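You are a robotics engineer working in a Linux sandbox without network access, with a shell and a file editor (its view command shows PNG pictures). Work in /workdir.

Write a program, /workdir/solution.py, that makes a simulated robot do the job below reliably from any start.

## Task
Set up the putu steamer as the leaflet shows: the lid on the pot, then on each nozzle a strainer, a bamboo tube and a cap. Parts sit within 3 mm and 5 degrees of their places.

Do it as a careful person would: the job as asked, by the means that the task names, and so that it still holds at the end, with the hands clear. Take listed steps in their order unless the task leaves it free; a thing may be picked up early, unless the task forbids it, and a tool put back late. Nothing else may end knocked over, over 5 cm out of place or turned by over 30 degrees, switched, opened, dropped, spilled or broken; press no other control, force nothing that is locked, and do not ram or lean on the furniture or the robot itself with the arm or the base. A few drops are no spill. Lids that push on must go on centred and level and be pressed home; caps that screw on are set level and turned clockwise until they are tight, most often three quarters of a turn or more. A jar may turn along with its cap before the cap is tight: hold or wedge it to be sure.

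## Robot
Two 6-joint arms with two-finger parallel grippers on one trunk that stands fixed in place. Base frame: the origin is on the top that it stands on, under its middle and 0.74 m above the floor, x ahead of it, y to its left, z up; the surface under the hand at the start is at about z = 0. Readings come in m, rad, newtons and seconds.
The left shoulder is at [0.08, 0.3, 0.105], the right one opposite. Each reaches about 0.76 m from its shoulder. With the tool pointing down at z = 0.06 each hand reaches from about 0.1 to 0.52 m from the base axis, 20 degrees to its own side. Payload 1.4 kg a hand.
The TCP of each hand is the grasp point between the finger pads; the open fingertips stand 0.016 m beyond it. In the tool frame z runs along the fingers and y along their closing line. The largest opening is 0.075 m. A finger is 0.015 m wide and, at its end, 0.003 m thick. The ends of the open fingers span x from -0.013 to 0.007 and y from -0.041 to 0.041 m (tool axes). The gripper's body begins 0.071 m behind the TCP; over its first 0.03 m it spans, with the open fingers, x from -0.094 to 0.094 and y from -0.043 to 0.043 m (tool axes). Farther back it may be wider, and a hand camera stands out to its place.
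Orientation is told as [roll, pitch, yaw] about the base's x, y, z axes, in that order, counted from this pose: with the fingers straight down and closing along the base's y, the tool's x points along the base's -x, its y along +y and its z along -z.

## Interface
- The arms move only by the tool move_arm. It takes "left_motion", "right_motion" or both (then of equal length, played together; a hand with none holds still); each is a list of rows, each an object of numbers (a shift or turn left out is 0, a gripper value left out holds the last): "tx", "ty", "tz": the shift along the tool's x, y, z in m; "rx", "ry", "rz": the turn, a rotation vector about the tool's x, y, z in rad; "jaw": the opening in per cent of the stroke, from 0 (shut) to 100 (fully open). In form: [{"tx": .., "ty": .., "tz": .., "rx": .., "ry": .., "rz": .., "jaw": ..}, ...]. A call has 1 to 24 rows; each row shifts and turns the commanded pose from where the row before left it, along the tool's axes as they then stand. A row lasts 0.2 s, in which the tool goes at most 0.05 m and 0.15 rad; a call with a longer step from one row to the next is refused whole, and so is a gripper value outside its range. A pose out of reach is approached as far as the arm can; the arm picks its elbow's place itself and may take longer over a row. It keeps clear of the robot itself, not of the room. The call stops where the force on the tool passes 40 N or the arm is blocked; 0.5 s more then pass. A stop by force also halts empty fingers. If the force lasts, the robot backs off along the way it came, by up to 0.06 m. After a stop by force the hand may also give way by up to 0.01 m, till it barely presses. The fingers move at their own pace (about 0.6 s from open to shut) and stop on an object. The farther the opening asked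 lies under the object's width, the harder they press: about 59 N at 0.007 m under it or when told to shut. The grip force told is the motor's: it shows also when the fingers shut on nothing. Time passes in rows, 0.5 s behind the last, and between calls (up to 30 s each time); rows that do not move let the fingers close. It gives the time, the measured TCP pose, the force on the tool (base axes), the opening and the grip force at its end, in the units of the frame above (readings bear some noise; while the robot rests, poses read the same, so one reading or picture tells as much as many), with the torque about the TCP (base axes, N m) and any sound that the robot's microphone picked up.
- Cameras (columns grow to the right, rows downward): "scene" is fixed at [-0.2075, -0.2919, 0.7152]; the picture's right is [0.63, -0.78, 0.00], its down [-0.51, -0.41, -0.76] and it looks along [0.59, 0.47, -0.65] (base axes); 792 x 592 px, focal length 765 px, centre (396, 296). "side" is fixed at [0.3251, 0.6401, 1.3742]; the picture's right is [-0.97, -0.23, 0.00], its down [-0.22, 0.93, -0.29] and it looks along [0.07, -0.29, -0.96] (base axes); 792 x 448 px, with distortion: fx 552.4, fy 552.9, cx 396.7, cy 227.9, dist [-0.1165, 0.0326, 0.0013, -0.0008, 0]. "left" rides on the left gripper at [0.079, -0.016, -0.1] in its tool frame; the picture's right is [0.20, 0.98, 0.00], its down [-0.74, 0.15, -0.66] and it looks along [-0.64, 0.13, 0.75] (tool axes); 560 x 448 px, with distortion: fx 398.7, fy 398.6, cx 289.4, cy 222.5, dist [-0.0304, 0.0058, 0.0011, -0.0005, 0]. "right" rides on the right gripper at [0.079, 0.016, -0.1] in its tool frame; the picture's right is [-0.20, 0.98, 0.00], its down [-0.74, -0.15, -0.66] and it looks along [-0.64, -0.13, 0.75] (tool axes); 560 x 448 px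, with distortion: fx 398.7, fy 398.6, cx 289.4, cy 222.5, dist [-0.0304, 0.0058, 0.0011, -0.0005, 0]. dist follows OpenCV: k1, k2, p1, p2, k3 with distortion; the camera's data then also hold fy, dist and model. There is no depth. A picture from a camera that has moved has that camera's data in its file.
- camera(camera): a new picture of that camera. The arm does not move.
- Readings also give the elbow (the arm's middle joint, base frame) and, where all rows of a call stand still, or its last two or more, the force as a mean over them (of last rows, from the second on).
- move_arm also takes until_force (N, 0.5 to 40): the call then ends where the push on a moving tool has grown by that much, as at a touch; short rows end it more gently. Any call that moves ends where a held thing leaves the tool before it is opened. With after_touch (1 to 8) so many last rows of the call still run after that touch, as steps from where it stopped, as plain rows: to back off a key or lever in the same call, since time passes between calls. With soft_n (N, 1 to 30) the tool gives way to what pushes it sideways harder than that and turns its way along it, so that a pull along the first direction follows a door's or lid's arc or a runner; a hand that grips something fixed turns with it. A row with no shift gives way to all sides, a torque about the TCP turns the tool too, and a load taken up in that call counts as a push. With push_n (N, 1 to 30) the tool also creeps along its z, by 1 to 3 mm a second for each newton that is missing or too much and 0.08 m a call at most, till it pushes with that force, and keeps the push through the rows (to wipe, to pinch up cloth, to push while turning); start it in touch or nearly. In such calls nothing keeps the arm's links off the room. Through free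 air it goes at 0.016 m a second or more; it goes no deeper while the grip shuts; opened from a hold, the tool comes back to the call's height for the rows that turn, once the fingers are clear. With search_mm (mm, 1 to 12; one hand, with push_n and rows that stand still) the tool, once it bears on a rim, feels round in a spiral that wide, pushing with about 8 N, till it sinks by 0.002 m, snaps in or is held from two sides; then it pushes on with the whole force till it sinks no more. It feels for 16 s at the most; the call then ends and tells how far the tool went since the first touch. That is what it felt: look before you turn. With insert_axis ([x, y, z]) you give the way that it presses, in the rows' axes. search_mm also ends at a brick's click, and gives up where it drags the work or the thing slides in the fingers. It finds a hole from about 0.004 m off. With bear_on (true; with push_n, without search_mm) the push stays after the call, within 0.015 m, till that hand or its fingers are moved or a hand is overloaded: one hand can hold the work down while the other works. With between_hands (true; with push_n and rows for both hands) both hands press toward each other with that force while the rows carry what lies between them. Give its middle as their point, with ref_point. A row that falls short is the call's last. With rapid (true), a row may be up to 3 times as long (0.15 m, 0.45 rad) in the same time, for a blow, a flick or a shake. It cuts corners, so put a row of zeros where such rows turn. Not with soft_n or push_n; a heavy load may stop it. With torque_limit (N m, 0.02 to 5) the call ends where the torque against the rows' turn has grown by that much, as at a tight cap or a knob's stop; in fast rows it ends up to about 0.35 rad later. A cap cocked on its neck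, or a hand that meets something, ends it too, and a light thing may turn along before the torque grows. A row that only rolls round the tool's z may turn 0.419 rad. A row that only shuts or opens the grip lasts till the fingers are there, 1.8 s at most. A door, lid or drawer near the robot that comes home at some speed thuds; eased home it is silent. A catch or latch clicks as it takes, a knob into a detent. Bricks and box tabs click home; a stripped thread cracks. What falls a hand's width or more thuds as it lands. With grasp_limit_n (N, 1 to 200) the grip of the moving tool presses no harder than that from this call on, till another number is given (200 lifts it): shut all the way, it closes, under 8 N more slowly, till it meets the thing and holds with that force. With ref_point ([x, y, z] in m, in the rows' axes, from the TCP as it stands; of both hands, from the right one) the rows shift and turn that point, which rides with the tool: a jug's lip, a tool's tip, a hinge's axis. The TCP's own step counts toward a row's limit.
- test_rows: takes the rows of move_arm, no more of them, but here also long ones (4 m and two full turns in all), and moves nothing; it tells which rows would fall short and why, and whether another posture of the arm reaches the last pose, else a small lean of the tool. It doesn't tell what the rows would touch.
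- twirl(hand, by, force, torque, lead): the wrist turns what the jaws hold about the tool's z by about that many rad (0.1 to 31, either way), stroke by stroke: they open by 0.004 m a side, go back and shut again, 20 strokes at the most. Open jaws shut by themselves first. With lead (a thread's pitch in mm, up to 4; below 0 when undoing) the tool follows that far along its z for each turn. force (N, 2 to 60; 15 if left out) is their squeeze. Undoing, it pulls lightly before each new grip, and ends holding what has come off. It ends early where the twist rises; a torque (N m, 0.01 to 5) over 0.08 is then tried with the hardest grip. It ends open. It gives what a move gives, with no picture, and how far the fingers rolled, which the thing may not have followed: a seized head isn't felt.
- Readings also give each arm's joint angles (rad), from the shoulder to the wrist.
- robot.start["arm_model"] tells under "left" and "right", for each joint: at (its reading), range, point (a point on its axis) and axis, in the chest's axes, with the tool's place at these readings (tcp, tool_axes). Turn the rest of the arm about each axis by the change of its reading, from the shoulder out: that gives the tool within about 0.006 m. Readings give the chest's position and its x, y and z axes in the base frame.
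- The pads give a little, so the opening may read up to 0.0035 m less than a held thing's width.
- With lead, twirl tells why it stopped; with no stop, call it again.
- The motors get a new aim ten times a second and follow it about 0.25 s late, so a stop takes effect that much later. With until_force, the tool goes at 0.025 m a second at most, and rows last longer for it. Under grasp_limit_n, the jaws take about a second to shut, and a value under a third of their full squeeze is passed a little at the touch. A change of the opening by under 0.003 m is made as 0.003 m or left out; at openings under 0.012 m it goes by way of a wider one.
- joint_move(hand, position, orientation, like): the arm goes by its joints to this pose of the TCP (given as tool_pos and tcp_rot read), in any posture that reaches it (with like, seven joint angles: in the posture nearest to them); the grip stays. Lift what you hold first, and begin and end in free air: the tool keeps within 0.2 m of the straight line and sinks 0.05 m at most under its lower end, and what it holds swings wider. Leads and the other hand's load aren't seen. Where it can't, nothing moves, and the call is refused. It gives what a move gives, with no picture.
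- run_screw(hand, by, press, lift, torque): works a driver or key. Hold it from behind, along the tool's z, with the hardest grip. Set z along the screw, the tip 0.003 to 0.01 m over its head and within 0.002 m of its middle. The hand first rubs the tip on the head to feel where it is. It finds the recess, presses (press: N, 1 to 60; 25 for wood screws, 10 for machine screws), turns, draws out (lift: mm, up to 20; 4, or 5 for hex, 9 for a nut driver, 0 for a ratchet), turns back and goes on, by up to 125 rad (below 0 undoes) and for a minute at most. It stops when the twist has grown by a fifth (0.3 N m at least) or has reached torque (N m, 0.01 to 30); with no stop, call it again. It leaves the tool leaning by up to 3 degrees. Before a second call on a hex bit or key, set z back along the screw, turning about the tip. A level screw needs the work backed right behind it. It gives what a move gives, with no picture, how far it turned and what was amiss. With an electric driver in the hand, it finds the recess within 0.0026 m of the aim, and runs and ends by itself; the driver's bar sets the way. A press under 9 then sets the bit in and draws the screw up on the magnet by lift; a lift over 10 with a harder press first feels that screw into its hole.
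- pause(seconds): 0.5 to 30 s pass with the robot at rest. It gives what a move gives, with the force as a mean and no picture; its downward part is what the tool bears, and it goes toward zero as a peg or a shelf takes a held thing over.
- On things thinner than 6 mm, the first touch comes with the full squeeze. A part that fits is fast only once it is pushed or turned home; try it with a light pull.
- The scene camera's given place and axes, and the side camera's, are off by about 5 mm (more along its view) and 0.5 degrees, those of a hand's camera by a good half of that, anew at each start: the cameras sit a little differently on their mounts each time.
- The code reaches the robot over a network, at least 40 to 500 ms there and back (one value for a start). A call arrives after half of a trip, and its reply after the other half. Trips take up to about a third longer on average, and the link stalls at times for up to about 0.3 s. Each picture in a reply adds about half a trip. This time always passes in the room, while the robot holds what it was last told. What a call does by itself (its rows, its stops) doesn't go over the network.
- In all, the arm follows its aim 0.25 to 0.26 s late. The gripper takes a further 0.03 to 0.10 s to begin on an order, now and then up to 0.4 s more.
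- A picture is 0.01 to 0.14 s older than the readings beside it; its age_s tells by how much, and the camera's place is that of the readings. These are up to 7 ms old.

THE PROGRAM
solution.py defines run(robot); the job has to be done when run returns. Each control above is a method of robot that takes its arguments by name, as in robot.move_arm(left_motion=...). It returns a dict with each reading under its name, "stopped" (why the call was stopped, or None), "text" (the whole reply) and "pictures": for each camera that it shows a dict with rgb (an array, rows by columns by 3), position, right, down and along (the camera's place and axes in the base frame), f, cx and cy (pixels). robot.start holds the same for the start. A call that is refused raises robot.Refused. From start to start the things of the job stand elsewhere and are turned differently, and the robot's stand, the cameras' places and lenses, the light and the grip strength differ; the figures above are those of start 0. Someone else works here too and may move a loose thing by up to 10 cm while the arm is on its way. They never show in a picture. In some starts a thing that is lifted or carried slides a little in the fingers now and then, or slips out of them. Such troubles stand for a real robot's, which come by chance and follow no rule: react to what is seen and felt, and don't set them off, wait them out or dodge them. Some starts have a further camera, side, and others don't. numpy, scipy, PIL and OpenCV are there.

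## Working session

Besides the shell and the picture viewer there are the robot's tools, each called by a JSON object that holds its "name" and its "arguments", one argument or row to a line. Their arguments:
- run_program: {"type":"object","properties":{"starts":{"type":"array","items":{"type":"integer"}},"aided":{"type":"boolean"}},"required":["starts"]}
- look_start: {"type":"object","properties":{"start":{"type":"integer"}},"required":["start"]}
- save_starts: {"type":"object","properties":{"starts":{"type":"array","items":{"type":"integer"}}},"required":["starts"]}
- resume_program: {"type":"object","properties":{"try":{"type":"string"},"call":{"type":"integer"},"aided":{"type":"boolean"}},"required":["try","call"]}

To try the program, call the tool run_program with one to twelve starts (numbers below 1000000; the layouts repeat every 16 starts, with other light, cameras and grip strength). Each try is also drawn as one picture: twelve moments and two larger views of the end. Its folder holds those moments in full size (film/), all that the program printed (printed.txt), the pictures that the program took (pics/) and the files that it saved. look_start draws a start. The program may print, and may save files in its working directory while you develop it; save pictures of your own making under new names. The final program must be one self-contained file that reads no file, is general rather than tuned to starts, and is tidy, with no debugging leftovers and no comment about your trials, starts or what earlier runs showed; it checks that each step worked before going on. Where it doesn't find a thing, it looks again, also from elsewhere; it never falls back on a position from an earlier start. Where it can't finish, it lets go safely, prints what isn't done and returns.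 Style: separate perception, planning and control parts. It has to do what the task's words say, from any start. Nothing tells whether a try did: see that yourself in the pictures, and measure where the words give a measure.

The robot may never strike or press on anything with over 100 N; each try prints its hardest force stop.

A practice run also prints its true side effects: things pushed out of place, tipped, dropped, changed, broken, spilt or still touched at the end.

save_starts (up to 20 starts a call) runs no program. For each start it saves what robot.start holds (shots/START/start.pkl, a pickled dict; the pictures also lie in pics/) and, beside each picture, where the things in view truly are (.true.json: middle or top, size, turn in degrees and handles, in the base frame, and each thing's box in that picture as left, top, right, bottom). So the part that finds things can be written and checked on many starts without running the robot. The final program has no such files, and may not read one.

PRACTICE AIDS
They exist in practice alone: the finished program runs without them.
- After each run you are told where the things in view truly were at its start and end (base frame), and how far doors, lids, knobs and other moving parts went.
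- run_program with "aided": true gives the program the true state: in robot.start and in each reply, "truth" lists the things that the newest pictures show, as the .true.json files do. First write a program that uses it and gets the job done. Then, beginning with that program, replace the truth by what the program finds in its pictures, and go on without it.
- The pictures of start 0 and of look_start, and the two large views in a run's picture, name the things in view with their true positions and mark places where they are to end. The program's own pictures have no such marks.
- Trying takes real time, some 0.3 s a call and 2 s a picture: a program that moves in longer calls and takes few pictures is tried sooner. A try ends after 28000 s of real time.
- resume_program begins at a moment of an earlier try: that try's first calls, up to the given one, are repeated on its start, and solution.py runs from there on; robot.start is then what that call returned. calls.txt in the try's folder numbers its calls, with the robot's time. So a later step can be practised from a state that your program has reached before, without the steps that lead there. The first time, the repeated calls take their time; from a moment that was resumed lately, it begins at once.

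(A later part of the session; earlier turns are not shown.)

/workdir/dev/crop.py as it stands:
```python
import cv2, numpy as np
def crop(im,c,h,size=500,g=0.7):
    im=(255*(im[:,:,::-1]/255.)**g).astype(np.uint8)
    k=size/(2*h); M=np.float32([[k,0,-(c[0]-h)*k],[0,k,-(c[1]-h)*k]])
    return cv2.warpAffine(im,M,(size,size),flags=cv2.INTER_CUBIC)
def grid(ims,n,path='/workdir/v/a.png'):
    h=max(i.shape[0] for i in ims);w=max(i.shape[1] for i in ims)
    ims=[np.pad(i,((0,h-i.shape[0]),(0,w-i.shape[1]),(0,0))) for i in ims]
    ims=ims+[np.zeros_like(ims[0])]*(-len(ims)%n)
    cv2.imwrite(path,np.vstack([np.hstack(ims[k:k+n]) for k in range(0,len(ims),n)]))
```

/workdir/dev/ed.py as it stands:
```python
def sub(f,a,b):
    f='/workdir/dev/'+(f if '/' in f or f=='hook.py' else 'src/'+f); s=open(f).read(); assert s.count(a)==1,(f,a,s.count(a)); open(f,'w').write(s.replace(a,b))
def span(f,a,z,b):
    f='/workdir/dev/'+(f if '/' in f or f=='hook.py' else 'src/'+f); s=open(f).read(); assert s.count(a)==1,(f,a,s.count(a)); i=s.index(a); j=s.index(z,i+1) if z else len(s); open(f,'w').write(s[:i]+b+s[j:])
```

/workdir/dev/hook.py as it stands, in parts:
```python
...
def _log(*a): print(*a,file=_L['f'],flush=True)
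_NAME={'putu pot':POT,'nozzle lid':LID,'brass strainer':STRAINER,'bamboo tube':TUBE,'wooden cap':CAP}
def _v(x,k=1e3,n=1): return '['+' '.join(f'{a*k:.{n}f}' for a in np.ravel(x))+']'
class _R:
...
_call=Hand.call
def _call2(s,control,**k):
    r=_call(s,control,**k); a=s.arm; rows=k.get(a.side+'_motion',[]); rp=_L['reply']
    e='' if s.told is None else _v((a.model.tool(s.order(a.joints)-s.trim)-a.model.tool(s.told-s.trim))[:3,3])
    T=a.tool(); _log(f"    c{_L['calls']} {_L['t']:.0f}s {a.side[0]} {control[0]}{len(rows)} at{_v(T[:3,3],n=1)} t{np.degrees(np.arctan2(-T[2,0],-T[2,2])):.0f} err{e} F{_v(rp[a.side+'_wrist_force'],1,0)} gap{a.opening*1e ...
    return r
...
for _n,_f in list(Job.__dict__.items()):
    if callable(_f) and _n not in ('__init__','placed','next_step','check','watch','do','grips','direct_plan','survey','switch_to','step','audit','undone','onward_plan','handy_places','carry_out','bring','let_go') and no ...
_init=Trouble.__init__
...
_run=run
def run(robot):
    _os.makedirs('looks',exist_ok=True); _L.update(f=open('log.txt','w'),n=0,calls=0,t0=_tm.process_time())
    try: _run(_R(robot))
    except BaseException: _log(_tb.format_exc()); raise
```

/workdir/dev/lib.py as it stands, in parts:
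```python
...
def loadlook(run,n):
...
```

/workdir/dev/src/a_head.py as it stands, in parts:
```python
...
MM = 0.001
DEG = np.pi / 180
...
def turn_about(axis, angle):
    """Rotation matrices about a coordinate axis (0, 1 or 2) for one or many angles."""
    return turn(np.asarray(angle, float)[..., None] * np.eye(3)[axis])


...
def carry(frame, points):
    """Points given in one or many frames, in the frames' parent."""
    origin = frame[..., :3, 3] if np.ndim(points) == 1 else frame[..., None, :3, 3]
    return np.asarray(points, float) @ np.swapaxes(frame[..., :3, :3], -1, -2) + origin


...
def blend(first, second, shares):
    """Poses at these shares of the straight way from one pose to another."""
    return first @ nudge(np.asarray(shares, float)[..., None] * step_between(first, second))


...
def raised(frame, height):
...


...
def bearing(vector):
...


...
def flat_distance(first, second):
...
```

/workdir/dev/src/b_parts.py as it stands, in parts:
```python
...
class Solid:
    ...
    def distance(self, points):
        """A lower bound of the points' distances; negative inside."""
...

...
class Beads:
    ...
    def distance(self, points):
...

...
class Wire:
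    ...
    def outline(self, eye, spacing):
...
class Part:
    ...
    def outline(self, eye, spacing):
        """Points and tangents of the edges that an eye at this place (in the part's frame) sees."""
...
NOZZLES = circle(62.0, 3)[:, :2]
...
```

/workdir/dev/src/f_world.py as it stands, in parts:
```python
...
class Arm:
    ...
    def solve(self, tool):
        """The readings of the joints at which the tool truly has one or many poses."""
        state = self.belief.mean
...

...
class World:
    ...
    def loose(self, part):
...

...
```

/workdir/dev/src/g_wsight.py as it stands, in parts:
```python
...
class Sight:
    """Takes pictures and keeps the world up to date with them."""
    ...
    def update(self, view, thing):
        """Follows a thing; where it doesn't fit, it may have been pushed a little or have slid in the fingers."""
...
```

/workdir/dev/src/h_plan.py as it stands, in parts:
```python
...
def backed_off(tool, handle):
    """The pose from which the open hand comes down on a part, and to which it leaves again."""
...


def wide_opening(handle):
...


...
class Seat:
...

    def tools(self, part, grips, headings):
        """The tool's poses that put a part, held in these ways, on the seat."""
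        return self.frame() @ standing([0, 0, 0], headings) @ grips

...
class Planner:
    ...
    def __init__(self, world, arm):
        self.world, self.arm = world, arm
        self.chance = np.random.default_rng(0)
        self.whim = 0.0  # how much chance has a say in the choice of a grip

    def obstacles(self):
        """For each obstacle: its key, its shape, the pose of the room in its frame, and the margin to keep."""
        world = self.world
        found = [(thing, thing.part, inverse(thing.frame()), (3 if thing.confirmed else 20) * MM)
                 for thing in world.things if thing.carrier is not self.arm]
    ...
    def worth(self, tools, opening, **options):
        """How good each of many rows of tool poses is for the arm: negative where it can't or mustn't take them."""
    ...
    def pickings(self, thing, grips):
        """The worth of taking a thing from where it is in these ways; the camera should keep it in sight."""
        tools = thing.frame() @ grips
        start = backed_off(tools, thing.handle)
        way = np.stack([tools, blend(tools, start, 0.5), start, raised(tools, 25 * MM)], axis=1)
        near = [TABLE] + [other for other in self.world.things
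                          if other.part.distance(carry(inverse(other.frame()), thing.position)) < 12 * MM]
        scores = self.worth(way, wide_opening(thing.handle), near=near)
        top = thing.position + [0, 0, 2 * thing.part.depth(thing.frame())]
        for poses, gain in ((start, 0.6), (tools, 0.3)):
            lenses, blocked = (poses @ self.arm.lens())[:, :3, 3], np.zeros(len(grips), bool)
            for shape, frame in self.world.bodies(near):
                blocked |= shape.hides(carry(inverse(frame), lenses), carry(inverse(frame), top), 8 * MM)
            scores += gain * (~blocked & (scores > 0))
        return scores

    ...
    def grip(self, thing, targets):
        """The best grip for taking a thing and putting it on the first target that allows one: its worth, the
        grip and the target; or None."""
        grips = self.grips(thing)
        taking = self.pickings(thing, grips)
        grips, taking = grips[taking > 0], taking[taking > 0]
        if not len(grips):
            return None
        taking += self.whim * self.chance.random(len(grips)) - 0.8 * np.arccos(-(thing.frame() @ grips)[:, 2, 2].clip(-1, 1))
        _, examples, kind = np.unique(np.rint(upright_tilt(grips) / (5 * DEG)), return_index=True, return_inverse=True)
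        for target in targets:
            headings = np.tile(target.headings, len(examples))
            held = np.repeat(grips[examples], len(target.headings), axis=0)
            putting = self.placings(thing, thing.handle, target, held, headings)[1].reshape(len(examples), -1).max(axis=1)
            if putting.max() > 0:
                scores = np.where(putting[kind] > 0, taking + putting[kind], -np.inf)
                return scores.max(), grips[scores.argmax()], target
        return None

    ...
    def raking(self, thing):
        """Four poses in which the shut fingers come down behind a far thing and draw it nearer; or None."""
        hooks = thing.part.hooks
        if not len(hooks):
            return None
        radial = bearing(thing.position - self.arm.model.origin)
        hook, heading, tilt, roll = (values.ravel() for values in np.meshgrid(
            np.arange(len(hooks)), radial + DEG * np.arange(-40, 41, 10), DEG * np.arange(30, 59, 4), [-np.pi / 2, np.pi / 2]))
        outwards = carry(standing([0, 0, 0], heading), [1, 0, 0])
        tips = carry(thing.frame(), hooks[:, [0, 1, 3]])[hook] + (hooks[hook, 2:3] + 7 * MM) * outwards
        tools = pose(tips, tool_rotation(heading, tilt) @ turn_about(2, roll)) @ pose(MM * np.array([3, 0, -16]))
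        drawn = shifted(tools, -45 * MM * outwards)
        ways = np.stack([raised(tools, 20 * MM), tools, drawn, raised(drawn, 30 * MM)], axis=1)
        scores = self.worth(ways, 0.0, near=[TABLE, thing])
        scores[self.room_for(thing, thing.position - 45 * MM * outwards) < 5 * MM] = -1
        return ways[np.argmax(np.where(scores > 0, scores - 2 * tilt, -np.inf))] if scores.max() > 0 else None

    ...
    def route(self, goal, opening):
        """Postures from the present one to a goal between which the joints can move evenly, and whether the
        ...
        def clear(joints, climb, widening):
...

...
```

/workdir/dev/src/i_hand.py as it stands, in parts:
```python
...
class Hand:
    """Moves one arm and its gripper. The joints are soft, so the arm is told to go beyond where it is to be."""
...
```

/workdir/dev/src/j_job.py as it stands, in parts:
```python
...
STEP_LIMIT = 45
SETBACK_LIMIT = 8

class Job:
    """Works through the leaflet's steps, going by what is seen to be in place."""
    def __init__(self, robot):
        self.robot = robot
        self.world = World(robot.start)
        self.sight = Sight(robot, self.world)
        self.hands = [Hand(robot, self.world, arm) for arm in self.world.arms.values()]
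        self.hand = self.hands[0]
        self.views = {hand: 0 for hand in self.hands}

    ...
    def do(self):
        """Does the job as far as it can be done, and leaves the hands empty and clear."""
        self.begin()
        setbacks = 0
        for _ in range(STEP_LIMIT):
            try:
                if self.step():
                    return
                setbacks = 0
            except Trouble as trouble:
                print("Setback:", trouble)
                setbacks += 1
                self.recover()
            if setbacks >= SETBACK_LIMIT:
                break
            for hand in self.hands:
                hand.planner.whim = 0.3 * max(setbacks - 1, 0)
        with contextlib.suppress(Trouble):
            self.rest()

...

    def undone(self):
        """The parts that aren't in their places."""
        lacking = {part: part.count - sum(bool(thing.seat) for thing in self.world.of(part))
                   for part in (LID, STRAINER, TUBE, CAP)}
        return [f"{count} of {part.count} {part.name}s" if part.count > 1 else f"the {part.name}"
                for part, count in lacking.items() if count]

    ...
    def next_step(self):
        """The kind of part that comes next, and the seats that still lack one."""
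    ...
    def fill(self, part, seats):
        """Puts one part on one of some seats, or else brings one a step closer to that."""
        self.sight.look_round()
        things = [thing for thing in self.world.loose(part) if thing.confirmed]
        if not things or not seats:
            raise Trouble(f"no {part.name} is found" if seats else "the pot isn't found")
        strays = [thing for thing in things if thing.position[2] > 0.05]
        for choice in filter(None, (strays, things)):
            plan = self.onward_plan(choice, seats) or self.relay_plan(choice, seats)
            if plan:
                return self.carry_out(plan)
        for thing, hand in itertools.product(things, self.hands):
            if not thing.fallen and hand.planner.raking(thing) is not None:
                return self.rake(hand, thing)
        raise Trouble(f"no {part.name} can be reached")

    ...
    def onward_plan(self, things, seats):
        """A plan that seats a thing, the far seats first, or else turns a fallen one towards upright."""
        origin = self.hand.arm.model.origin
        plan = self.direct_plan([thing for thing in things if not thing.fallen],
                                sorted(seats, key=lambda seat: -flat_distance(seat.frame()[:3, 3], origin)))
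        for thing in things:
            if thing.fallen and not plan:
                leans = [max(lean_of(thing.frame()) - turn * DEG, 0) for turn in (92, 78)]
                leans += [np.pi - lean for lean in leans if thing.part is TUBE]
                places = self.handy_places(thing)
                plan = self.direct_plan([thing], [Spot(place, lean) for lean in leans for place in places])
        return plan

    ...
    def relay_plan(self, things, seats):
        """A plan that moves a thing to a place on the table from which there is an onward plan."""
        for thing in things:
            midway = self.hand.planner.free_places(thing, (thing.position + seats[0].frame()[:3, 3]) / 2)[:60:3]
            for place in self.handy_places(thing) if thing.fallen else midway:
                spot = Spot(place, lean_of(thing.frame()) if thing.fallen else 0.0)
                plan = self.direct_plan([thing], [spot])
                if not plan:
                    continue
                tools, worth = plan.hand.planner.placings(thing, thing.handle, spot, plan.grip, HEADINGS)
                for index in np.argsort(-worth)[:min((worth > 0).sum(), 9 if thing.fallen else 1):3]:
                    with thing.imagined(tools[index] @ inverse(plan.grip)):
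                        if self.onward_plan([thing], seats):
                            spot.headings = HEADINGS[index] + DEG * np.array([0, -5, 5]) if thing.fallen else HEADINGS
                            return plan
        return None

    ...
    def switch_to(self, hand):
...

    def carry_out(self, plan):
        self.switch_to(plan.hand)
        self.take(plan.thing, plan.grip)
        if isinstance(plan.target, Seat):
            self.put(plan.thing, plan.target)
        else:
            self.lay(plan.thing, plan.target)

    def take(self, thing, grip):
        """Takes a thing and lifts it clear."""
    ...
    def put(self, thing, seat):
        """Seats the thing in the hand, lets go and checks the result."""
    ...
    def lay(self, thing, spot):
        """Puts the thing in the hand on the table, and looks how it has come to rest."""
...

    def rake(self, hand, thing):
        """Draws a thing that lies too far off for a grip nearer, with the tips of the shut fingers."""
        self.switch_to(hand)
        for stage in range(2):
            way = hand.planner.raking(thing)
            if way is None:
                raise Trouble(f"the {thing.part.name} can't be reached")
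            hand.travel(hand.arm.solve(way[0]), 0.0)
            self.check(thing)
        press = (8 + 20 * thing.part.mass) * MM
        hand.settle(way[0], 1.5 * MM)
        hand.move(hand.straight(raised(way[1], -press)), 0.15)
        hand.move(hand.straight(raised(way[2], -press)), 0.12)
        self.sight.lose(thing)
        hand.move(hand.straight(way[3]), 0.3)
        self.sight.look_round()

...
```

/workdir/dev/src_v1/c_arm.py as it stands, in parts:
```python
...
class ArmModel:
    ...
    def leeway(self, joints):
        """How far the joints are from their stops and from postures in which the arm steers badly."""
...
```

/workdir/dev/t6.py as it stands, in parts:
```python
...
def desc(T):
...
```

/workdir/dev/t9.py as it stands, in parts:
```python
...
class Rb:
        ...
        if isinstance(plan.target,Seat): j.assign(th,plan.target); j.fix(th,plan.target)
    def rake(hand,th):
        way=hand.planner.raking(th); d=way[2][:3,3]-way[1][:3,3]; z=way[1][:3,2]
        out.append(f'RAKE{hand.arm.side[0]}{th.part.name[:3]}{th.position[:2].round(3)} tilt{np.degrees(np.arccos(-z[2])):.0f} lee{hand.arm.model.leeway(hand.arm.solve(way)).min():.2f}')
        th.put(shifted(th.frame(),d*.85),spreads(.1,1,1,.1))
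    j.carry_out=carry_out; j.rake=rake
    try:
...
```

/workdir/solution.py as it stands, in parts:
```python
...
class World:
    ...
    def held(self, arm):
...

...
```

View /workdir/runs/012_start10/film.png

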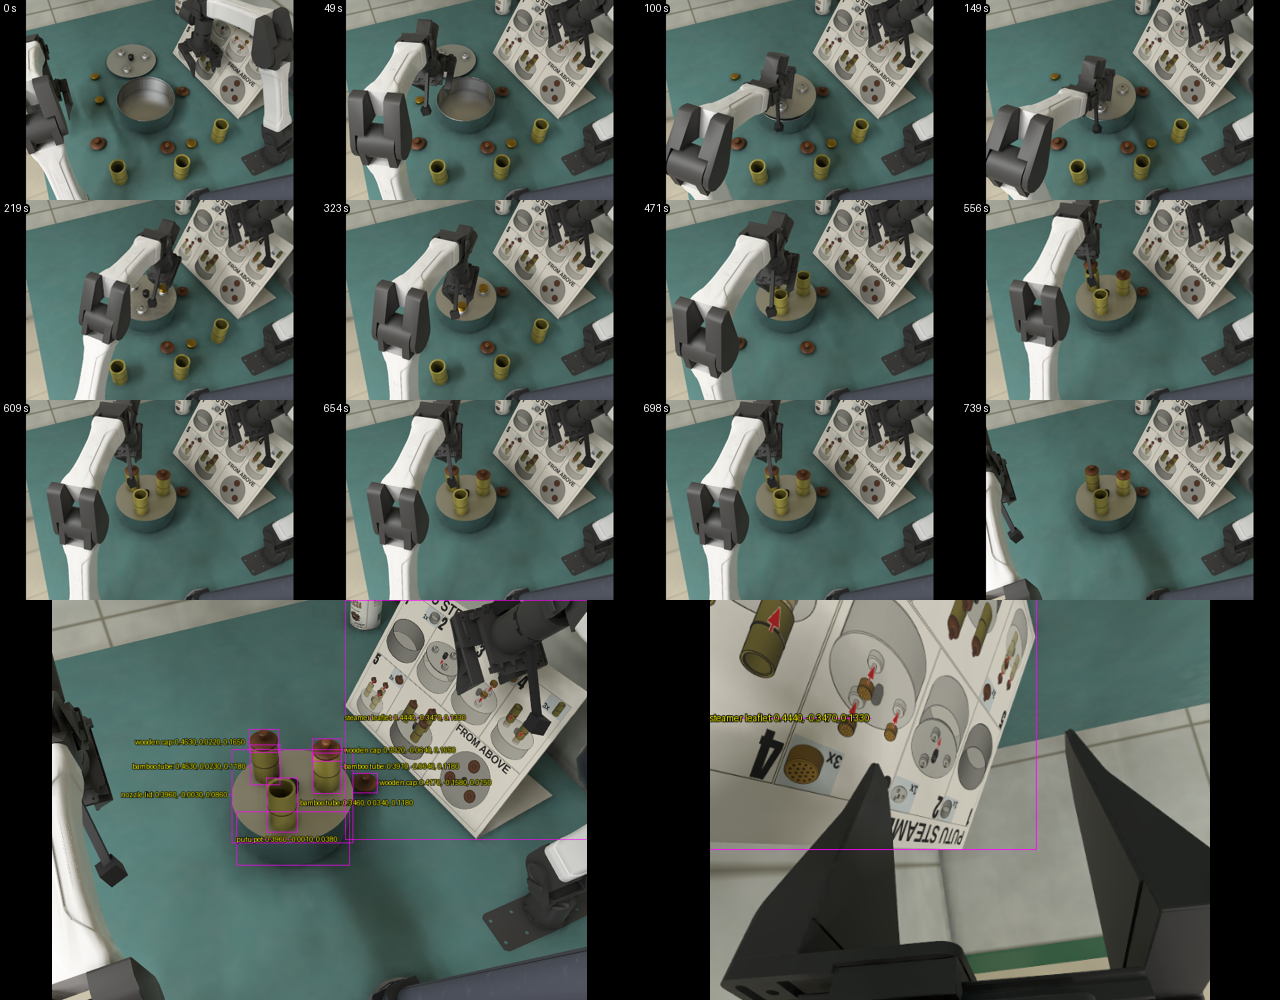

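```bash
cd /workdir/dev; cat > t10.py <<'E'
from t9 import *
def jobat(run,n):
    d=loadlook(run,n); s=int(run.split('.')[1])
    j=Job.__new__(Job); j.robot=Rb(s%16); j.world=w=d['world']; j.sight=Sight(j.robot,w); j.sight.__dict__.update({k:v for k,v in d.get('sight',{}).items() if k!='world'})
    j.hands=[Hand(j.robot,w,a) for a in w.arms.values()]; j.hand=j.hands[0]; j.sight.look_round=lambda:None
    return j
def why(pl,q,opening):
    c,r=pl.arm.outline(q[None],opening); out=[]
    for key,shape,frame,m in pl.obstacles():
        g=(shape.distance(carry(frame,c))-r)[0]; out.append((g.min()-m,getattr(getattr(key,'part',None),'name',type(key).__name__),g.argmin()))
    return [(round(a*1e3),b,int(c)) for a,b,c in sorted(out,key=lambda e:e[0])[:3]]
if __name__=='__main__':
    j=jobat('012.10',127); p,seats=j.next_step(); th=j.world.loose(p)[0]
    for h in j.hands:
        r=h.planner.grip(th,seats)
        if not r: print('none'); continue
        sc,g,_=r; T=backed_off(th.frame()@g,th.handle); q=h.arm.solve(T); op=wide_opening(th.handle)
        print(h.arm.side,sc,desc(g),np.degrees(bearing(T[:3,2])),q,h.arm.model.leeway(q),why(h.planner,q,op))
        for dz in (.01,.03,.06,.1,.15): q2=h.arm.solve(raised(T,dz)); print('   ',dz,h.arm.model.leeway(q2).round(2),why(h.planner,q2,op) if not np.isnan(q2).any() else '')
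        t=time.time()
        try: print(h.planner.route(q,op))
        except Trouble as e: print(e)
        print(time.time()-t)
E
python t10.py
```

```text
left 3.819592392396258 t-45 12.218731402602055 [ 1.1728  1.1702  0.5357  1.2592  2.2762 -1.7934] 0.19555485718190335 [(-39, 'NoneType', 63), (16, 'cap', 59), (24, 'lid', 35)]
    0.01 0.12 [(-39, 'NoneType', 63), (8, 'cap', 57), (23, 'Arm', 77)]
    0.03 -1.0 
    0.06 -1.0 
    0.1 -1.0 
    0.15 -1.0 
the left arm finds no clear way
13.57760763168335
none
```

```bash
cd /workdir/dev; cat > /tmp/r3.py <<'E'
import sys,re; sys.path.insert(0,'/workdir/dev')
from lib import *
for d in sorted(glob.glob('/workdir/runs/01*')):
    run=d.split('/')[-1].replace('_start','.'); fs=sorted(glob.glob(d+'/looks/*.pkl'))
    if not fs: continue
    T={}
    for f in fs[-6:]:
        try: tr=loadlook(run,f[-7:-4])['truth']
        except Exception as e: continue
        for t in tr: T[(t['name'],tuple(np.round(t['centre'],2)))]=t
    g=lambda n:[t for k,t in T.items() if k[0]==n]
    if not g('putu pot') or not g('nozzle lid'): continue
    pot=np.array(g('putu pot')[-1]['centre']); lid=g('nozzle lid')[-1]; L=np.array(lid['centre'])
    tubes=[np.array(t['centre']) for t in g('bamboo tube') if t['centre'][2]>.1]; caps=[np.array(t['centre']) for t in g('wooden cap') if t['centre'][2]>.1]
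    N=L[:2]+(turn_about(2,(lid['yaw']+90)*DEG)@np.c_[NOZZLES*MM,np.zeros(3)].T).T[:,:2]
    print(run,((L-pot)[:2]*1e3).round(1),'tube',[round(np.linalg.norm(N-t[:2],axis=1).min()*1e3,1) for t in tubes],'cap',[round(min(flat_distance(c,t) for t in tubes)*1e3,1) for c in caps])
print(lid)
E
python /tmp/r3.py 2>&1 | sed 's/np.float64//g'
```

```text
010.11 [0. 1.] tube [(0.4), (0.9), (1.1)] cap [1.4, 1.0, 2.0, 1.0, 1.0]
010.12 [-1.  0.] tube [(1.0), (1.7), (0.6)] cap [0.0, 1.0, 1.0, 1.0, 1.4]
010.13 [ 0. -2.] tube [(0.6), (0.6), (0.8)] cap [1.0, 1.0, 1.0, 1.0, 1.0]
010.2 [1. 0.] tube [(1.3), (0.1), (1.1)] cap [1.0, 0.0, 5.4, 1.4, 0.0]
010.6 [1. 0.] tube [(1.0), (0.5), (1.2)] cap [1.0, 1.0, 2.2, 1.0, 1.0]
010.7 [ 1. -1.] tube [(0.2), (0.4), (0.5)] cap [1.4, 1.0, 1.0, 1.0, 0.0]
010.8 [ 0. -2.] tube [(0.5), (1.4)] cap []
010.9 [359. 115.] tube [] cap []
011.10 [0. 1.] tube [(0.6), (0.8), (0.9)] cap [1.0, 1.0]
011.14 [ 1. -1.] tube [(0.7), (0.3), (0.4)] cap [0.0, 0.0, 1.0, 1.0, 1.0]
011.15 [1. 1.] tube [(0.8), (0.5), (0.7)] cap [0.0, 0.0, 1.0, 0.0, 0.0]
011.5 [ 0. -1.] tube [(0.7), (0.3), (1.0)] cap [0.0, 1.0, 3.6, 1.0, 1.0]
011.9 [1. 0.] tube [] cap []
012.1 [1. 0.] tube [(1.2), (1.0), (1.0)] cap [1.4, 0.0, 1.4, 0.0]
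012.10 [ 0. -2.] tube [(1.6), (0.9), (0.6)] cap [1.0, 1.0]
012.8 [-1. -2.] tube [(1.0), (1.2), (0.4)] cap [1.0, 1.4, 1.4, 1.4]
{'name': 'nozzle lid', 'centre': [0.388, 0.236, 0.086], 'size': [0.208, 0.208, 0.037], 'yaw': -138.0, 'tilt': 0, 'foot_top_z': [0.067, 0.104]}
```

```bash
cd /workdir/dev; grep -n -A22 "^rake" ../runs/012_start1/log.txt | cut -c1-170 | head -90; sed -n 24,60p ../runs/012_start10/log.txt | cut -c1-170
```

```text
28:rake lid[0.738 -0.062 -0.000] (cpu 19)
29-    c21 50s l m1 at[240.3 40.5 169.8] t9 err[0.1 1.0 -1.5] F[0 0 -1] gap0.0 
30-    c22 54s l m14 at[489.6 -33.3 139.9] t21 err[-3.0 -0.5 1.6] F[-1 1 -0] gap0.0 
31-    c23 58s l m14 at[689.3 -18.2 64.2] t-0 err[-1.4 -0.7 5.0] F[-2 1 0] gap0.0 
32-  #16 left c24 0.6s lid:HIDDEN0.45
33-    c25 61s l m4 at[690.0 -18.6 64.0] t-0 err[-0.8 -0.5 5.0] F[-2 1 -0] gap0.0 
34-  #17 left c26 0.6s lid:HIDDEN0.43
35-    c27 64s l m4 at[690.3 -18.6 64.0] t-0 err[-0.5 -0.4 5.0] F[-2 -0 1] gap0.0 
36-    c28 65s l m4 at[692.2 -19.7 63.1] t0 err[1.4 -1.6 3.9] F[1 -2 1] gap0.0 
37-    c29 67s l m4 at[692.7 -19.8 62.8] t0 err[1.9 -1.6 3.6] F[2 -1 1] gap0.0 
38-    c30 68s l m4 at[692.9 -19.5 62.9] t0 err[2.1 -1.4 3.7] F[1 -1 1] gap0.0 
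39-    c31 70s l m4 at[692.5 -19.4 62.9] t0 err[1.7 -1.3 3.7] F[3 -2 1] gap0.0 
40-    c32 74s l m12 at[698.9 -23.5 57.9] t0 err[9.4 -5.3 35.3] F[-3 2 5] gap0.0 
41-    c33 77s l m14 at[686.8 -16.3 58.3] t-1 err[8.1 -3.7 14.6] F[3 -2 1] gap0.0 
42-    c34 81s l m14 at[665.2 -3.7 56.4] t-1 err[15.3 -6.8 33.4] F[3 -2 3] gap0.0 
43-    c35 84s l m11 at[650.7 5.3 58.7] t-1 err[-1.1 2.2 -10.4] F[1 -1 -0] gap0.0 
44-  #18 scene c36 1.4s pot:0.79[10 -3 -1] tub:0.75[6 -2 0] tub:0.80[5 -1 -0] cap:0.73[8 -1 -0] str:0.99[10 -2 -0] str:0.87[7 -1 -0] str:0.85[9 -3 -0] NEW:lid[0.70 -0.04 
45-  #19 side c37 0.7s lid:0.79[4 -1 -1] pot:0.84[9 -2 -1] tub:0.74x22[8 -1 0] tub:0.72[7 -1 0] tub:0.76[6 -1 0] cap:0.73[7 0 -0] str:0.81[10 -2 -0] str:0.90[9 -2 -1]
46-    c38 92s l m14 at[600.1 40.5 110.0] t31 err[-0.0 -0.5 -3.9] F[1 -1 -0] gap74.9 
47-    c39 96s l m14 at[510.7 69.4 186.8] t30 err[-0.1 0.0 -2.0] F[0 -1 1] gap74.9 
48-  #20 left c40 1.8s lid:MISSED0.75x70 lid:MISSED0.75x55 str:MISSED0.45[9 0 -0] str:0.95x26[9 0 -0] str:0.84s19x38[8 -2 -0] NEW:lid[0.70 -0.04 -0.00][9 -2 -0] DEL:lid[0
49-fill lid (cpu 26)
50-  #21 scene c41 0.4s lid:0.78[8 -2 -1] pot:0.86[9 -2 -1] tub:0.80[7 -1 0] tub:0.72[7 -1 0] tub:0.79[6 -0 -0] str:0.99x16[9 -1 -0] str:0.90[7 -1 -0] str:0.85[9 -2 -0]
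--
270:rake strainer[0.767 0.181 -0.000] (cpu 68)
271-    c219 423s l m1 at[515.2 182.7 177.3] t32 err[-0.4 -0.5 0.0] F[0 1 0] gap0.0 
272-    c220 428s l m22 at[776.4 177.2 45.6] t1 err[0.2 -2.6 6.2] F[0 0 -0] gap0.0 
273-  #98 left c221 0.2s str:0.87s19x25[8 1 -1]
274-    c222 430s l m4 at[776.9 180.2 42.4] t1 err[0.5 -2.8 1.7] F[-1 0 0] gap0.0 
275-  #99 left c223 0.2s str:0.86s19[8 1 -1]
276-    c224 433s l m4 at[776.6 179.1 42.1] t1 err[0.4 -2.6 1.5] F[0 -0 1] gap0.0 
277-    c225 435s l m4 at[776.0 182.5 38.3] t0 err[-0.4 -0.1 -2.5] F[2 -1 -0] gap0.0 
278-    c226 436s l m4 at[775.9 182.9 37.3] t-0 err[-0.6 0.0 -3.6] F[-1 1 -1] gap0.0 
279-    c227 438s l m4 at[776.4 183.4 39.2] t-0 err[-0.1 0.3 -1.8] F[-1 0 1] gap0.0 
280-    c228 440s l m4 at[776.9 183.3 41.5] t-0 err[0.4 0.0 0.5] F[-1 -1 -1] gap0.0 
281-    c229 443s l m10 at[778.2 182.8 21.4] t-1 err[2.0 0.7 9.9] F[1 0 1] gap0.0 
282-    c230 447s l m18 at[738.7 195.1 23.0] t-1 err[4.9 -2.1 11.7] F[2 -1 0] gap0.0 
283-    c231 450s l m8 at[733.0 196.1 47.1] t-1 err[-0.8 -0.3 -3.4] F[1 0 -1] gap0.0 
284-  #100 scene c232 0.4s lid:0.88[7 -2 -0] tub:0.82[8 -2 0] tub:0.75[8 -3 0] tub:0.80[7 -3 0] cap:0.83[7 -3 -0] cap:0.70[8 -3 -0] cap:0.74[7 -3 -0] str:0.89[7 -1 -0] NE
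285-  #101 side c233 0.3s lid:1.00[7 -2 -0] tub:0.72[8 -2 0] tub:0.72[8 -3 0] tub:0.79[7 -3 0] cap:0.67[6 -3 -0] cap:0.72[8 -3 -0] str:0.93[7 -1 -0]
286-    c234 456s l m14 at[685.6 212.4 85.5] t37 err[0.0 -1.2 -5.5] F[-0 1 0] gap74.9 
287-    c235 460s l m14 at[605.4 211.5 149.0] t37 err[1.3 -0.5 -2.7] F[1 0 1] gap74.9 
288-  #102 left c236 0.3s str:0.95s19[7 2 -0]
289-fill strainer (cpu 71)
290-  #103 scene c237 0.4s lid:0.85[7 -2 -0] tub:0.73[8 -2 0] tub:0.76[8 -3 0] tub:0.78[7 -3 0] cap:0.83[7 -3 -0] cap:0.75[8 -3 -0] cap:0.77[7 -3 -0] str:0.94[7 -1 -0] st
291-  #104 side c238 0.4s tub:0.76[8 -2 0] tub:0.67[8 -3 0] tub:0.80[7 -3 0] cap:0.71[7 -3 -0] cap:0.78[8 -3 -0] str:0.85[7 -1 -0] str:0.90[8 0 -1]
292-relay_plan (cpu 72)
293:rake strainer[0.740 0.189 -0.000] (cpu 75)
294-    c239 469s l m1 at[604.9 210.7 150.4] t37 err[0.7 -0.3 -1.1] F[1 -1 1] gap0.0 
295-    c240 473s l m14 at[685.0 212.5 92.8] t34 err[-0.7 1.5 1.9] F[-2 1 -1] gap0.0 
296-    c241 476s l m14 at[751.1 190.6 46.1] t0 err[-0.2 1.0 3.6] F[0 -1 0] gap0.0 
297-  #105 left c242 0.2s str:0.90s19[8 0 -0]
298-    c243 479s l m4 at[751.7 190.0 44.4] t0 err[0.6 1.4 1.9] F[-2 1 -1] gap0.0 
299-  #106 left c244 0.2s str:0.90s19[8 0 -0]
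300-    c245 481s l m4 at[751.2 190.2 42.9] t0 err[0.2 1.6 0.5] F[-2 0 0] gap0.0 
301-    c246 483s l m4 at[751.4 189.1 42.9] t0 err[0.3 0.5 0.5] F[1 0 1] gap0.0 
302-    c247 486s l m10 at[751.7 188.0 19.7] t-0 err[0.7 -0.6 6.4] F[-0 -0 1] gap0.0 
303-    c248 490s l m17 at[714.7 199.1 21.1] t-1 err[6.1 -4.5 8.0] F[2 -1 0] gap0.0 
304-    c249 492s l m8 at[708.2 201.1 44.8] t-0 err[-0.5 -2.4 -7.4] F[0 -1 -0] gap0.0 
305-  #107 scene c250 0.4s lid:0.90[7 -2 -0] tub:0.82[8 -2 0] tub:0.75[8 -3 0] tub:0.78[7 -3 0] cap:0.83[7 -3 -0] cap:0.72[8 -3 -0] cap:0.80[7 -3 -0] str:0.91[7 -1 -0]
306-  #108 side c251 0.3s tub:0.69[8 -2 0] tub:0.68[8 -3 0] tub:0.80[7 -3 0] cap:0.74[7 -3 -0] cap:0.74[8 -3 -0] str:0.94[7 -1 -0]
307-    c252 499s l m15 at[651.0 207.4 74.2] t29 err[-0.2 1.1 -4.4] F[-0 1 -0] gap74.9 
308-    c253 503s l m15 at[566.1 194.0 129.0] t25 err[-0.4 0.7 -5.3] F[1 -0 -0] gap74.9 
309-  #109 left c254 0.2s NEW:str[0.70 0.20 0.00][7 0 -0]
310-  #110 scene c255 0.4s lid:0.91[7 -2 -0] tub:0.76[8 -2 0] tub:0.72[8 -3 0] tub:0.79[7 -3 0] cap:0.83[7 -3 -0] cap:0.79[8 -3 -0] cap:0.76[7 -3 -0] str:0.94[7 -1 -0] st
311-  #111 side c256 0.3s tub:0.73[8 -2 0] tub:0.64[8 -3 0] tub:0.84[7 -3 0] cap:0.69[7 -3 -0] cap:0.78[8 -3 -0] str:0.90[8 0 -1]
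312-fill strainer (cpu 78)
313-  #112 scene c257 0.4s lid:0.90[7 -2 -0] tub:0.76[8 -2 0] tub:0.72[8 -3 0] tub:0.83[7 -3 0] cap:0.83[7 -3 -0] cap:0.77[8 -3 -0] cap:0.76[7 -3 -0] str:0.94[7 -1 -0] st
314-  #113 side c258 0.4s tub:0.73[8 -2 0] tub:0.64[8 -3 0] tub:0.81[7 -3 0] cap:0.73[7 -3 -0] cap:0.79[8 -3 -0] str:0.90[8 0 -1]
315-take strainer[0.704 0.197 -0.000] (cpu 79)
fill lid (cpu 19)
  #14 scene c19 1.1s lid:0.70x29[-1 3 -1] pot:0.72x17[-1 2 -0] tub:0.81[-1 3 -0] tub:0.77[-0 3 -0] tub:0.87[-2 1 -0] cap:0.81[-1 3 0] cap:0.79[-1 4 -0] cap:0.66[-1 3 0] s
  #15 side c20 1.4s pot:0.73[-1 1 -1] tub:0.76[-1 2 0] tub:0.75[0 3 -0] tub:0.81[-2 1 -0] cap:0.68[-0 3 -0] cap:0.72[-1 2 0] str:0.99[-1 2 -0] str:0.91[-1 1 -0] str:0.99[
take lid[0.663 -0.041 -0.000] (cpu 21)
    c21 54s l m1 at[404.2 97.5 144.5] t27 err[-1.0 -0.2 -1.1] F[-0 1 0] gap48.0 
    c22 58s l m15 at[636.2 -18.9 72.8] t55 err[-0.3 3.3 1.2] F[0 -0 -1] gap48.0 
  #16 left c23 1.0s lid:MISSED0.31[-2 -2 -0] lid:0.75[-2 -2 -0]
TROUBLE the planned grip on the lid doesn't fit any more
recover (cpu 23)
    c24 63s l m11 at[614.7 -3.3 123.4] t55 err[0.3 -1.0 -4.1] F[1 -1 0] gap48.0 
  #17 left c25 0.1s
  #18 scene c26 0.4s lid:0.77[-1 1 -1] pot:0.73[-1 1 -1] tub:0.82[-1 2 0] tub:0.74[1 2 -0] tub:0.89[-2 1 -0] cap:0.82[-1 2 0] cap:0.66[-1 2 0] str:0.93[-1 1 -0]
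  #19 side c27 0.3s lid:0.85[-1 1 -1] tub:0.73[-1 2 0] tub:0.80[-2 1 -0] cap:0.74[-1 2 -0] cap:0.68[-0 3 -0] cap:0.64[-1 2 0] str:0.99[-1 2 -0] str:0.91[-1 1 -0] str:0.99
fill lid (cpu 24)
  #20 scene c28 0.4s lid:0.75[-1 1 -1] pot:0.71[-1 1 -1] tub:0.82[-1 2 0] tub:0.76[1 3 -0] tub:0.88[-2 1 -0] cap:0.81[-1 2 -0] cap:0.66[-1 2 0] str:0.93[-1 1 -0]
  #21 side c29 0.3s lid:0.83[-1 2 -1] tub:0.74[-1 3 0] tub:0.82[-2 1 -0] cap:0.73[-1 2 -0] cap:0.69[-0 3 -0] cap:0.63[-1 2 0] str:0.99[-1 2 -0] str:0.91[-1 1 -0] str:0.96
take lid[0.663 -0.040 -0.000] (cpu 25)
    c30 70s l m7 at[636.9 -19.0 73.8] t55 err[-0.0 2.7 1.9] F[-2 2 0] gap48.0 
  #22 left c31 0.3s lid:0.75[-1 2 -1]
    c32 72s l m4 at[637.5 -19.7 74.0] t55 err[0.5 1.9 2.1] F[-1 0 0] gap48.0 
    c33 76s l m9 at[654.6 -33.3 36.4] t55 err[0.6 1.9 3.6] F[-2 1 -0] gap48.0 
  #23 left c34 0.3s lid:0.63[-1 2 -1]
    c35 78s l m4 at[655.6 -33.1 33.4] t55 err[1.2 1.3 3.4] F[1 1 0] gap48.0 
    c36 80s l m4 at[653.6 -33.0 29.2] t55 err[-0.8 1.4 -0.7] F[-7 3 -1] gap48.0 
    c37 82s l m4 at[654.8 -35.0 31.4] t55 err[0.6 -0.4 1.5] F[-2 2 -1] gap48.0 
    c38 83s l m1 at[654.6 -35.1 31.4] t55 err[0.4 -0.5 1.5] F[-1 1 -0] gap23.4 
    c39 87s l m14 at[651.2 -33.9 50.3] t54 err[-1.4 0.3 -1.9] F[-3 1 -5] gap23.4 
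  #24 left c40 0.6s lid*:0.69[-3 2 -3]t1
  #25 scene c41 0.3s lid*:0.72[-2 2 -0]t1 pot:0.80[-1 1 -1] tub:0.82[-1 3 0] tub:0.73[0 3 -0] tub:0.86[-2 1 -0] cap:0.81[-1 2 -0] cap:0.67[-1 2 0] str:0.93[-1 1 -0]
  #26 side c42 0.3s lid*:0.84[-2 2 -0]t1 pot:0.88x16[-1 1 -1] tub:0.71[-1 2 0] tub:0.81[-2 1 -0] cap:0.73[-1 2 -0] cap:0.71[-0 3 -0] cap:0.62[-1 2 0] str:0.99[-1 2 -0] st
put lid[0.660 -0.039 0.019] seatNone (cpu 27)
    c43 95s l m17 at[562.1 -48.6 143.6] t60 err[0.8 1.4 -6.7] F[2 -1 -4] gap23.4 
    c44 99s l m17 at[384.4 8.5 117.8] t54 err[-0.4 1.0 -3.3] F[2 -1 -4] gap23.4 
  #27 left c45 0.5s lid*:0.66x21[-2 2 -0]t1
  #28 scene c46 0.4s tub:0.83[-1 2 0] tub:0.76[1 2 -0] tub:0.88[-2 1 -0] cap:0.80[-1 2 -0] cap:0.59[-1 2 0] str:0.94[-1 1 -0] str:0.98[-2 1 -0]
  #29 side c47 0.3s lid*:0.84[-2 2 -0]t1 tub:0.70[0 2 -0] tub:0.82[-2 1 0] cap:0.66[-0 3 -0] cap:0.65[-1 2 0] str:0.99[-1 1 -0] str:0.99[-2 1 -0]
      miss [-1.5 1.3 17.6] lean 1.5
```

View /workdir/runs/012_start1/film.png

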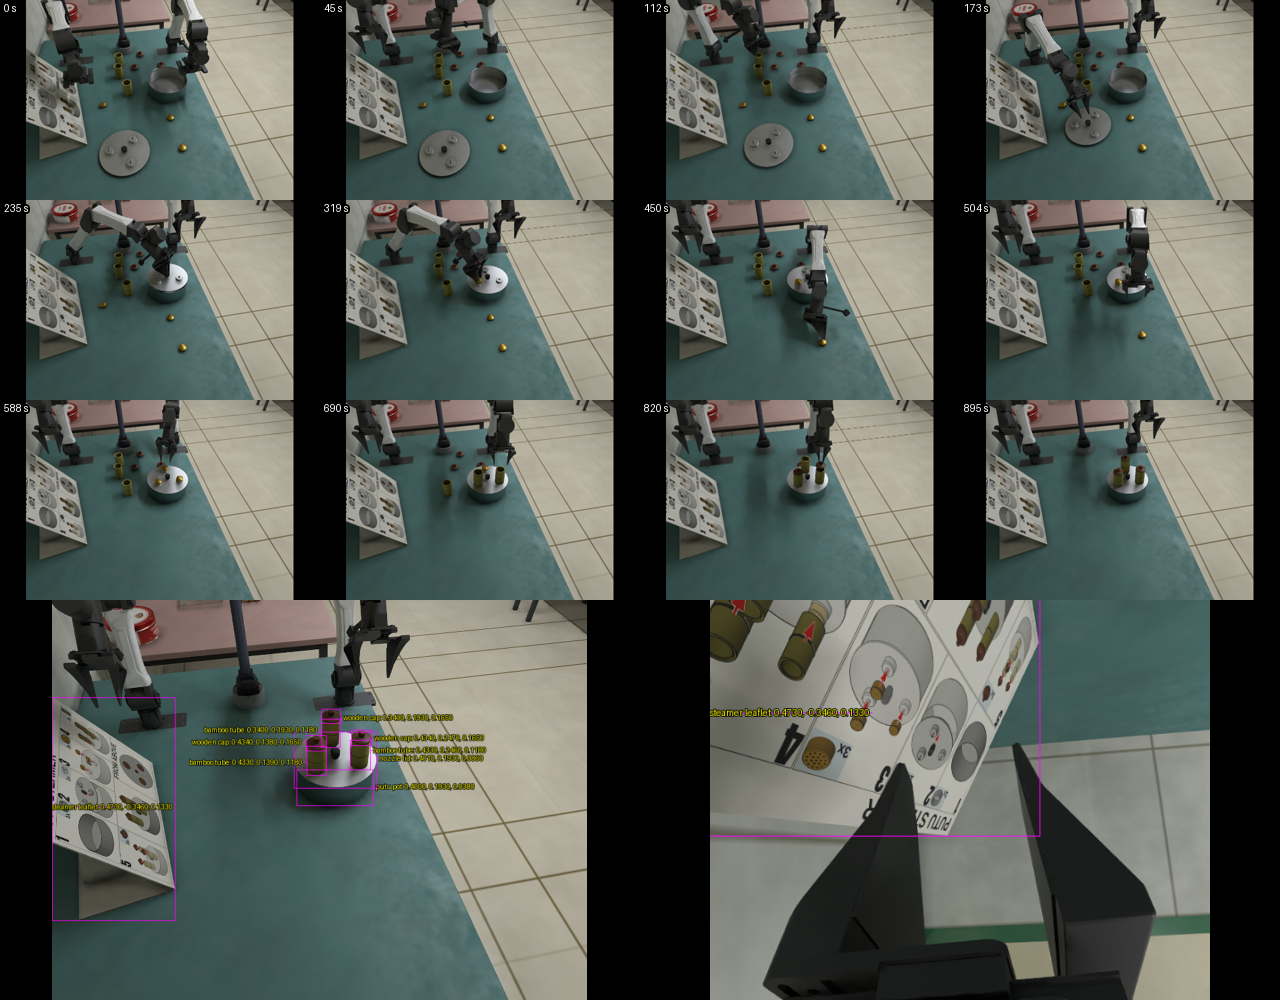

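```bash
cd /workdir/dev; python - <<'E'
from ed import *
sub('h_plan.py',"""        self.whim = 0.0  # how much chance has a say in the choice of a grip
""","""        self.whim = 0.0  # how much chance has a say in the choice of a grip
        self.failures = []  # the places at which this arm has failed since the job last got on

    def shuns(self, place):
        return sum(flat_distance(place, failure) < 15 * MM for failure in self.failures) >= 2
""")
sub('h_plan.py',"""        way = np.stack([tools, blend(tools, start, 0.5), start, raised(tools, 25 * MM)], axis=1)
""","""        way = np.stack([tools, blend(tools, start, 0.5), start, raised(tools, 25 * MM), raised(start, 35 * MM)], axis=1)
""")
sub('h_plan.py',"""        if not len(grips):
            return None
        taking +=""","""        if not len(grips) or self.shuns(thing.position):
            return None
        taking +=""")
sub('h_plan.py',"""        for target in targets:
            headings = np.tile""","""        for target in [target for target in targets if not self.shuns(target.place)]:
            headings = np.tile""")
sub('h_plan.py',"""    def tools(self, part, grips, headings):
        \"\"\"The tool's poses that put a part, held in these ways, on the seat.\"\"\"""","""    @property
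    def place(self):
        return self.frame()[:3, 3]

    def tools(self, part, grips, headings):
        \"\"\"The tool's poses that put a part, held in these ways, on the seat.\"\"\"""")
sub('h_plan.py',"""        if not len(hooks):
            return None""","""        if not len(hooks) or thing.fallen or self.shuns(thing.position):
            return None""")
sub('j_job.py',"""            if not thing.fallen and hand.planner.raking(thing) is not None:
                return self.rake(hand, thing)
""","""            if hand.planner.raking(thing) is not None:
                return self.rake(hand, thing)
        self.forget_failures()
""")
sub('j_job.py',"""                setbacks = 0
            except""","""                setbacks = 0
                self.forget_failures()
            except""")
sub('j_job.py',"""    def undone(self):""","""    def forget_failures(self):
        for hand in self.hands:
            hand.planner.failures.clear()

    @contextlib.contextmanager
    def trying_at(self, place):
        \"\"\"Notes it if the hand at work fails at a place.\"\"\"
        try:
            yield
        except Trouble:
            self.hand.planner.failures.append(place)
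            raise

    def undone(self):""")
sub('j_job.py',"""        self.take(plan.thing, plan.grip)
        if isinstance(plan.target, Seat):
            self.put(plan.thing, plan.target)
        else:
            self.lay(plan.thing, plan.target)
""","""        with self.trying_at(plan.thing.position):
            self.take(plan.thing, plan.grip)
        with self.trying_at(plan.target.place):
            (self.put if isinstance(plan.target, Seat) else self.lay)(plan.thing, plan.target)
""")
sub('j_job.py',"""                return self.rake(hand, thing)
""","""                self.switch_to(hand)
                with self.trying_at(thing.position):
                    return self.rake(thing)
""")
sub('j_job.py',"""    def rake(self, hand, thing):""","""    def rake(self, thing):""")
sub('j_job.py',"""        self.switch_to(hand)
        for stage in range(2):""","""        hand = self.hand
        for _ in range(2):""")
s=open('src/j_job.py').read().replace("seat.frame()[:3, 3]","seat.place").replace("seats[0].frame()[:3, 3]","seats[0].place").replace("SETBACK_LIMIT = 8","SETBACK_LIMIT = 10"); open('src/j_job.py','w').write(s)
sub('hook.py',"'bring','let_go')","'bring','let_go','forget_failures','trying_at')")
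s=open('t9.py').read().replace("def rake(hand,th):\n","def rake(th):\n        hand=j.hand\n").replace("j.carry_out=carry_out;","j.carry_out=carry_out; j.switch_to=lambda h:setattr(j,'hand',h);"); open('t9.py','w').write(s)
E
(python t9.py 0 1 2 3 4 5 6 7 > /tmp/a & python t9.py 8 9 10 11 12 13 14 15 > /tmp/b; wait); cat /tmp/a /tmp/b
cat > /tmp/r4.py <<'E'
import sys; sys.path.insert(0,'/workdir/dev')
from t10 import *
j=jobat('012.10',127); p,seats=j.next_step(); th=j.world.loose(p)[0]
j.carry_out=lambda plan:print(plan.hand.arm.side,desc(plan.grip),type(plan.target),plan.target.place)
t=time.time(); j.fill(p,seats); print(time.time()-t)
E
python /tmp/r4.py
```

```text
0 llidt30 lstrt15 lstrt15 lstrt20 ltubt25 ltubt25 ltubt30 lcapt30 lcapt35 lcapt25 14.6s
1 RAKEllid[ 0.729 -0.06 ] tilt50 lee0.36 rlidt55 rstrt40 lstrt40 RAKElstr[0.758 0.181] tilt54 lee0.32 lstrt50 ltubt25 ltubt25 ltubt25 lcapt30 lcapt30 lcapt25 14.4s
2 llidt40 lstrt15 lstrt35 lstrt-20 ltubt25 ltubt25 ltubt25 lcapt30 lcapt35 lcapt25 12.5s
3 llidt45 lstrt20 lstrt40 lstrt40 ltubt30 ltubt25 ltubt25 lcapt30 lcapt30 lcapt25 11.4s
4 llidt35 lstrt10 lstrt15 lstrt15 ltubt25 ltubt25 ltubt25 lcapt30 lcapt30 lcapt30 13.9s
5 llidt30 lstrt15 lstrt15 lstrt5 ltubt25 ltubt25 ltubt25 lcapt30 lcapt30 lcapt-25 14.3s
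6 llidt45 lstrt15 lstrt30 lstrt10 ltubt25 ltubt25 ltubt25 lcapt25 lcapt25 lcapt15 16.1s
7 llidt45 lstrt15 lstrt20 lstrt20 ltubt25 ltubt25 ltubt25 lcapt30 lcapt30 lcapt30 14.9s
8 llidt35 lstrt15 lstrt15 lstrt-0 ltubt25 ltubt25 ltubt25 lcapt30 lcapt30 lcapt30 15.6s
9 llidt40 lstrt20 lstrt10 lstrt40 ltubt30 ltubt30 ltubt25 lcapt30 lcapt30 lcapt30 12.6s
10 llidt55 lstrt25 lstrt35 lstrt15 ltubt30 ltubt30 ltubt25 lcapt35 lcapt35 rcapt30 12.6s
11 llidt25 lstrt15 lstrt15 lstrt5 ltubt25 ltubt25 ltubt25 lcapt30 lcapt30 lcapt30 16.3s
12 llidt35 lstrt15 lstrt20 lstrt25 ltubt25 ltubt25 ltubt20 lcapt30 lcapt25 lcapt25 13.7s
13 llidt20 lstrt15 lstrt25 lstrt10 ltubt25 ltubt25 ltubt20 lcapt30 lcapt30 lcapt20 16.4s
14 llidt50 lstrt15 lstrt15 lstrt30 ltubt25 ltubt25 ltubt30 lcapt30 lcapt30 lcapt30 13.6s
15 llidt40 lstrt15 lstrt15 lstrt15 ltubt25 ltubt25 ltubt25 lcapt30 lcapt20 lcapt20 17.2s
right t-0 <class 'lib.Spot'> [ 0.32 -0.16  0.  ]
2.552069664001465
```

```bash
cd /workdir/dev; python - <<'E'
from ed import *
sub('h_plan.py',"raised(tools, 25 * MM), raised(start, 35 * MM)], axis=1)","raised(tools, 25 * MM)], axis=1)")
sub('h_plan.py',"""        scores = self.worth(way, wide_opening(thing.handle), near=near)
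""","""        scores = self.worth(way, wide_opening(thing.handle), near=near)
        scores[self.worth(raised(start, 35 * MM)[:, None], wide_opening(thing.handle)) < 0] = -1
""")
sub('hook.py',"""def _call2(s,control,**k):
    r=_call(s,control,**k); a=s.arm;""","""_DROP={}
_D={'th':None,'n':0,'rng':None}
def _drop(s,control,k):
    th=s.planner.world.held(s.arm); key=s.arm.side+'_motion'
    if not th or not s.arm.load or control!='move_arm' or not _DROP.get(th.part.name) or th.fallen: return None
    if _D['th'] is not th: _D.update(th=th,n=int(_D['rng'].integers(8,42)))
    rows=k[key]
    if _D['n']>=len(rows): _D['n']-=len(rows); return None
    i=_D['n']; rows=[dict(r) for r in rows[:i+3]]+[{}]; rows[i]['jaw']=min(100,100*(s.arm.opening+.008)/.075); _DROP[th.part.name]-=1; _D['th']=None
    _call(s,control,**{key:rows[:24]}); _call(s,control,**{key:[{'jaw':0}]}); s.told=None; _log('INJECTED DROP',th.part.name)
    return 'the held thing left the tool (test)'
def _call2(s,control,**k):
    r=_drop(s,control,k) or _call(s,control,**k); a=s.arm;""")
sub('hook.py',"""    try: _run(_R(robot))""","""    _D['rng']=np.random.default_rng(int(robot.start['pictures']['scene']['rgb'].sum()))
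    try: _run(_R(robot))""")
E
cat > build.sh <<'E'
#!/bin/bash
cd /workdir/dev
cat src/*.py > ../solution.py
[ "$1" = final ] || cat hook.py >> ../solution.py
for a in "$@"; do
[ "$a" = noside ] && sed -i "s/^_NOSIDE=False/_NOSIDE=True/" ../solution.py
[[ "$a" == drop=* ]] && sed -i "s/^_DROP={}/_DROP=dict(${a#drop=})/" ../solution.py
done
python -c "import ast;ast.parse(open('../solution.py').read())"
E
./build.sh drop=strainer=1,tube=1,cap=1; grep -n "^_DROP" ../solution.py
```

```text
2310:_DROP=dict(strainer=1,tube=1,cap=1)
```

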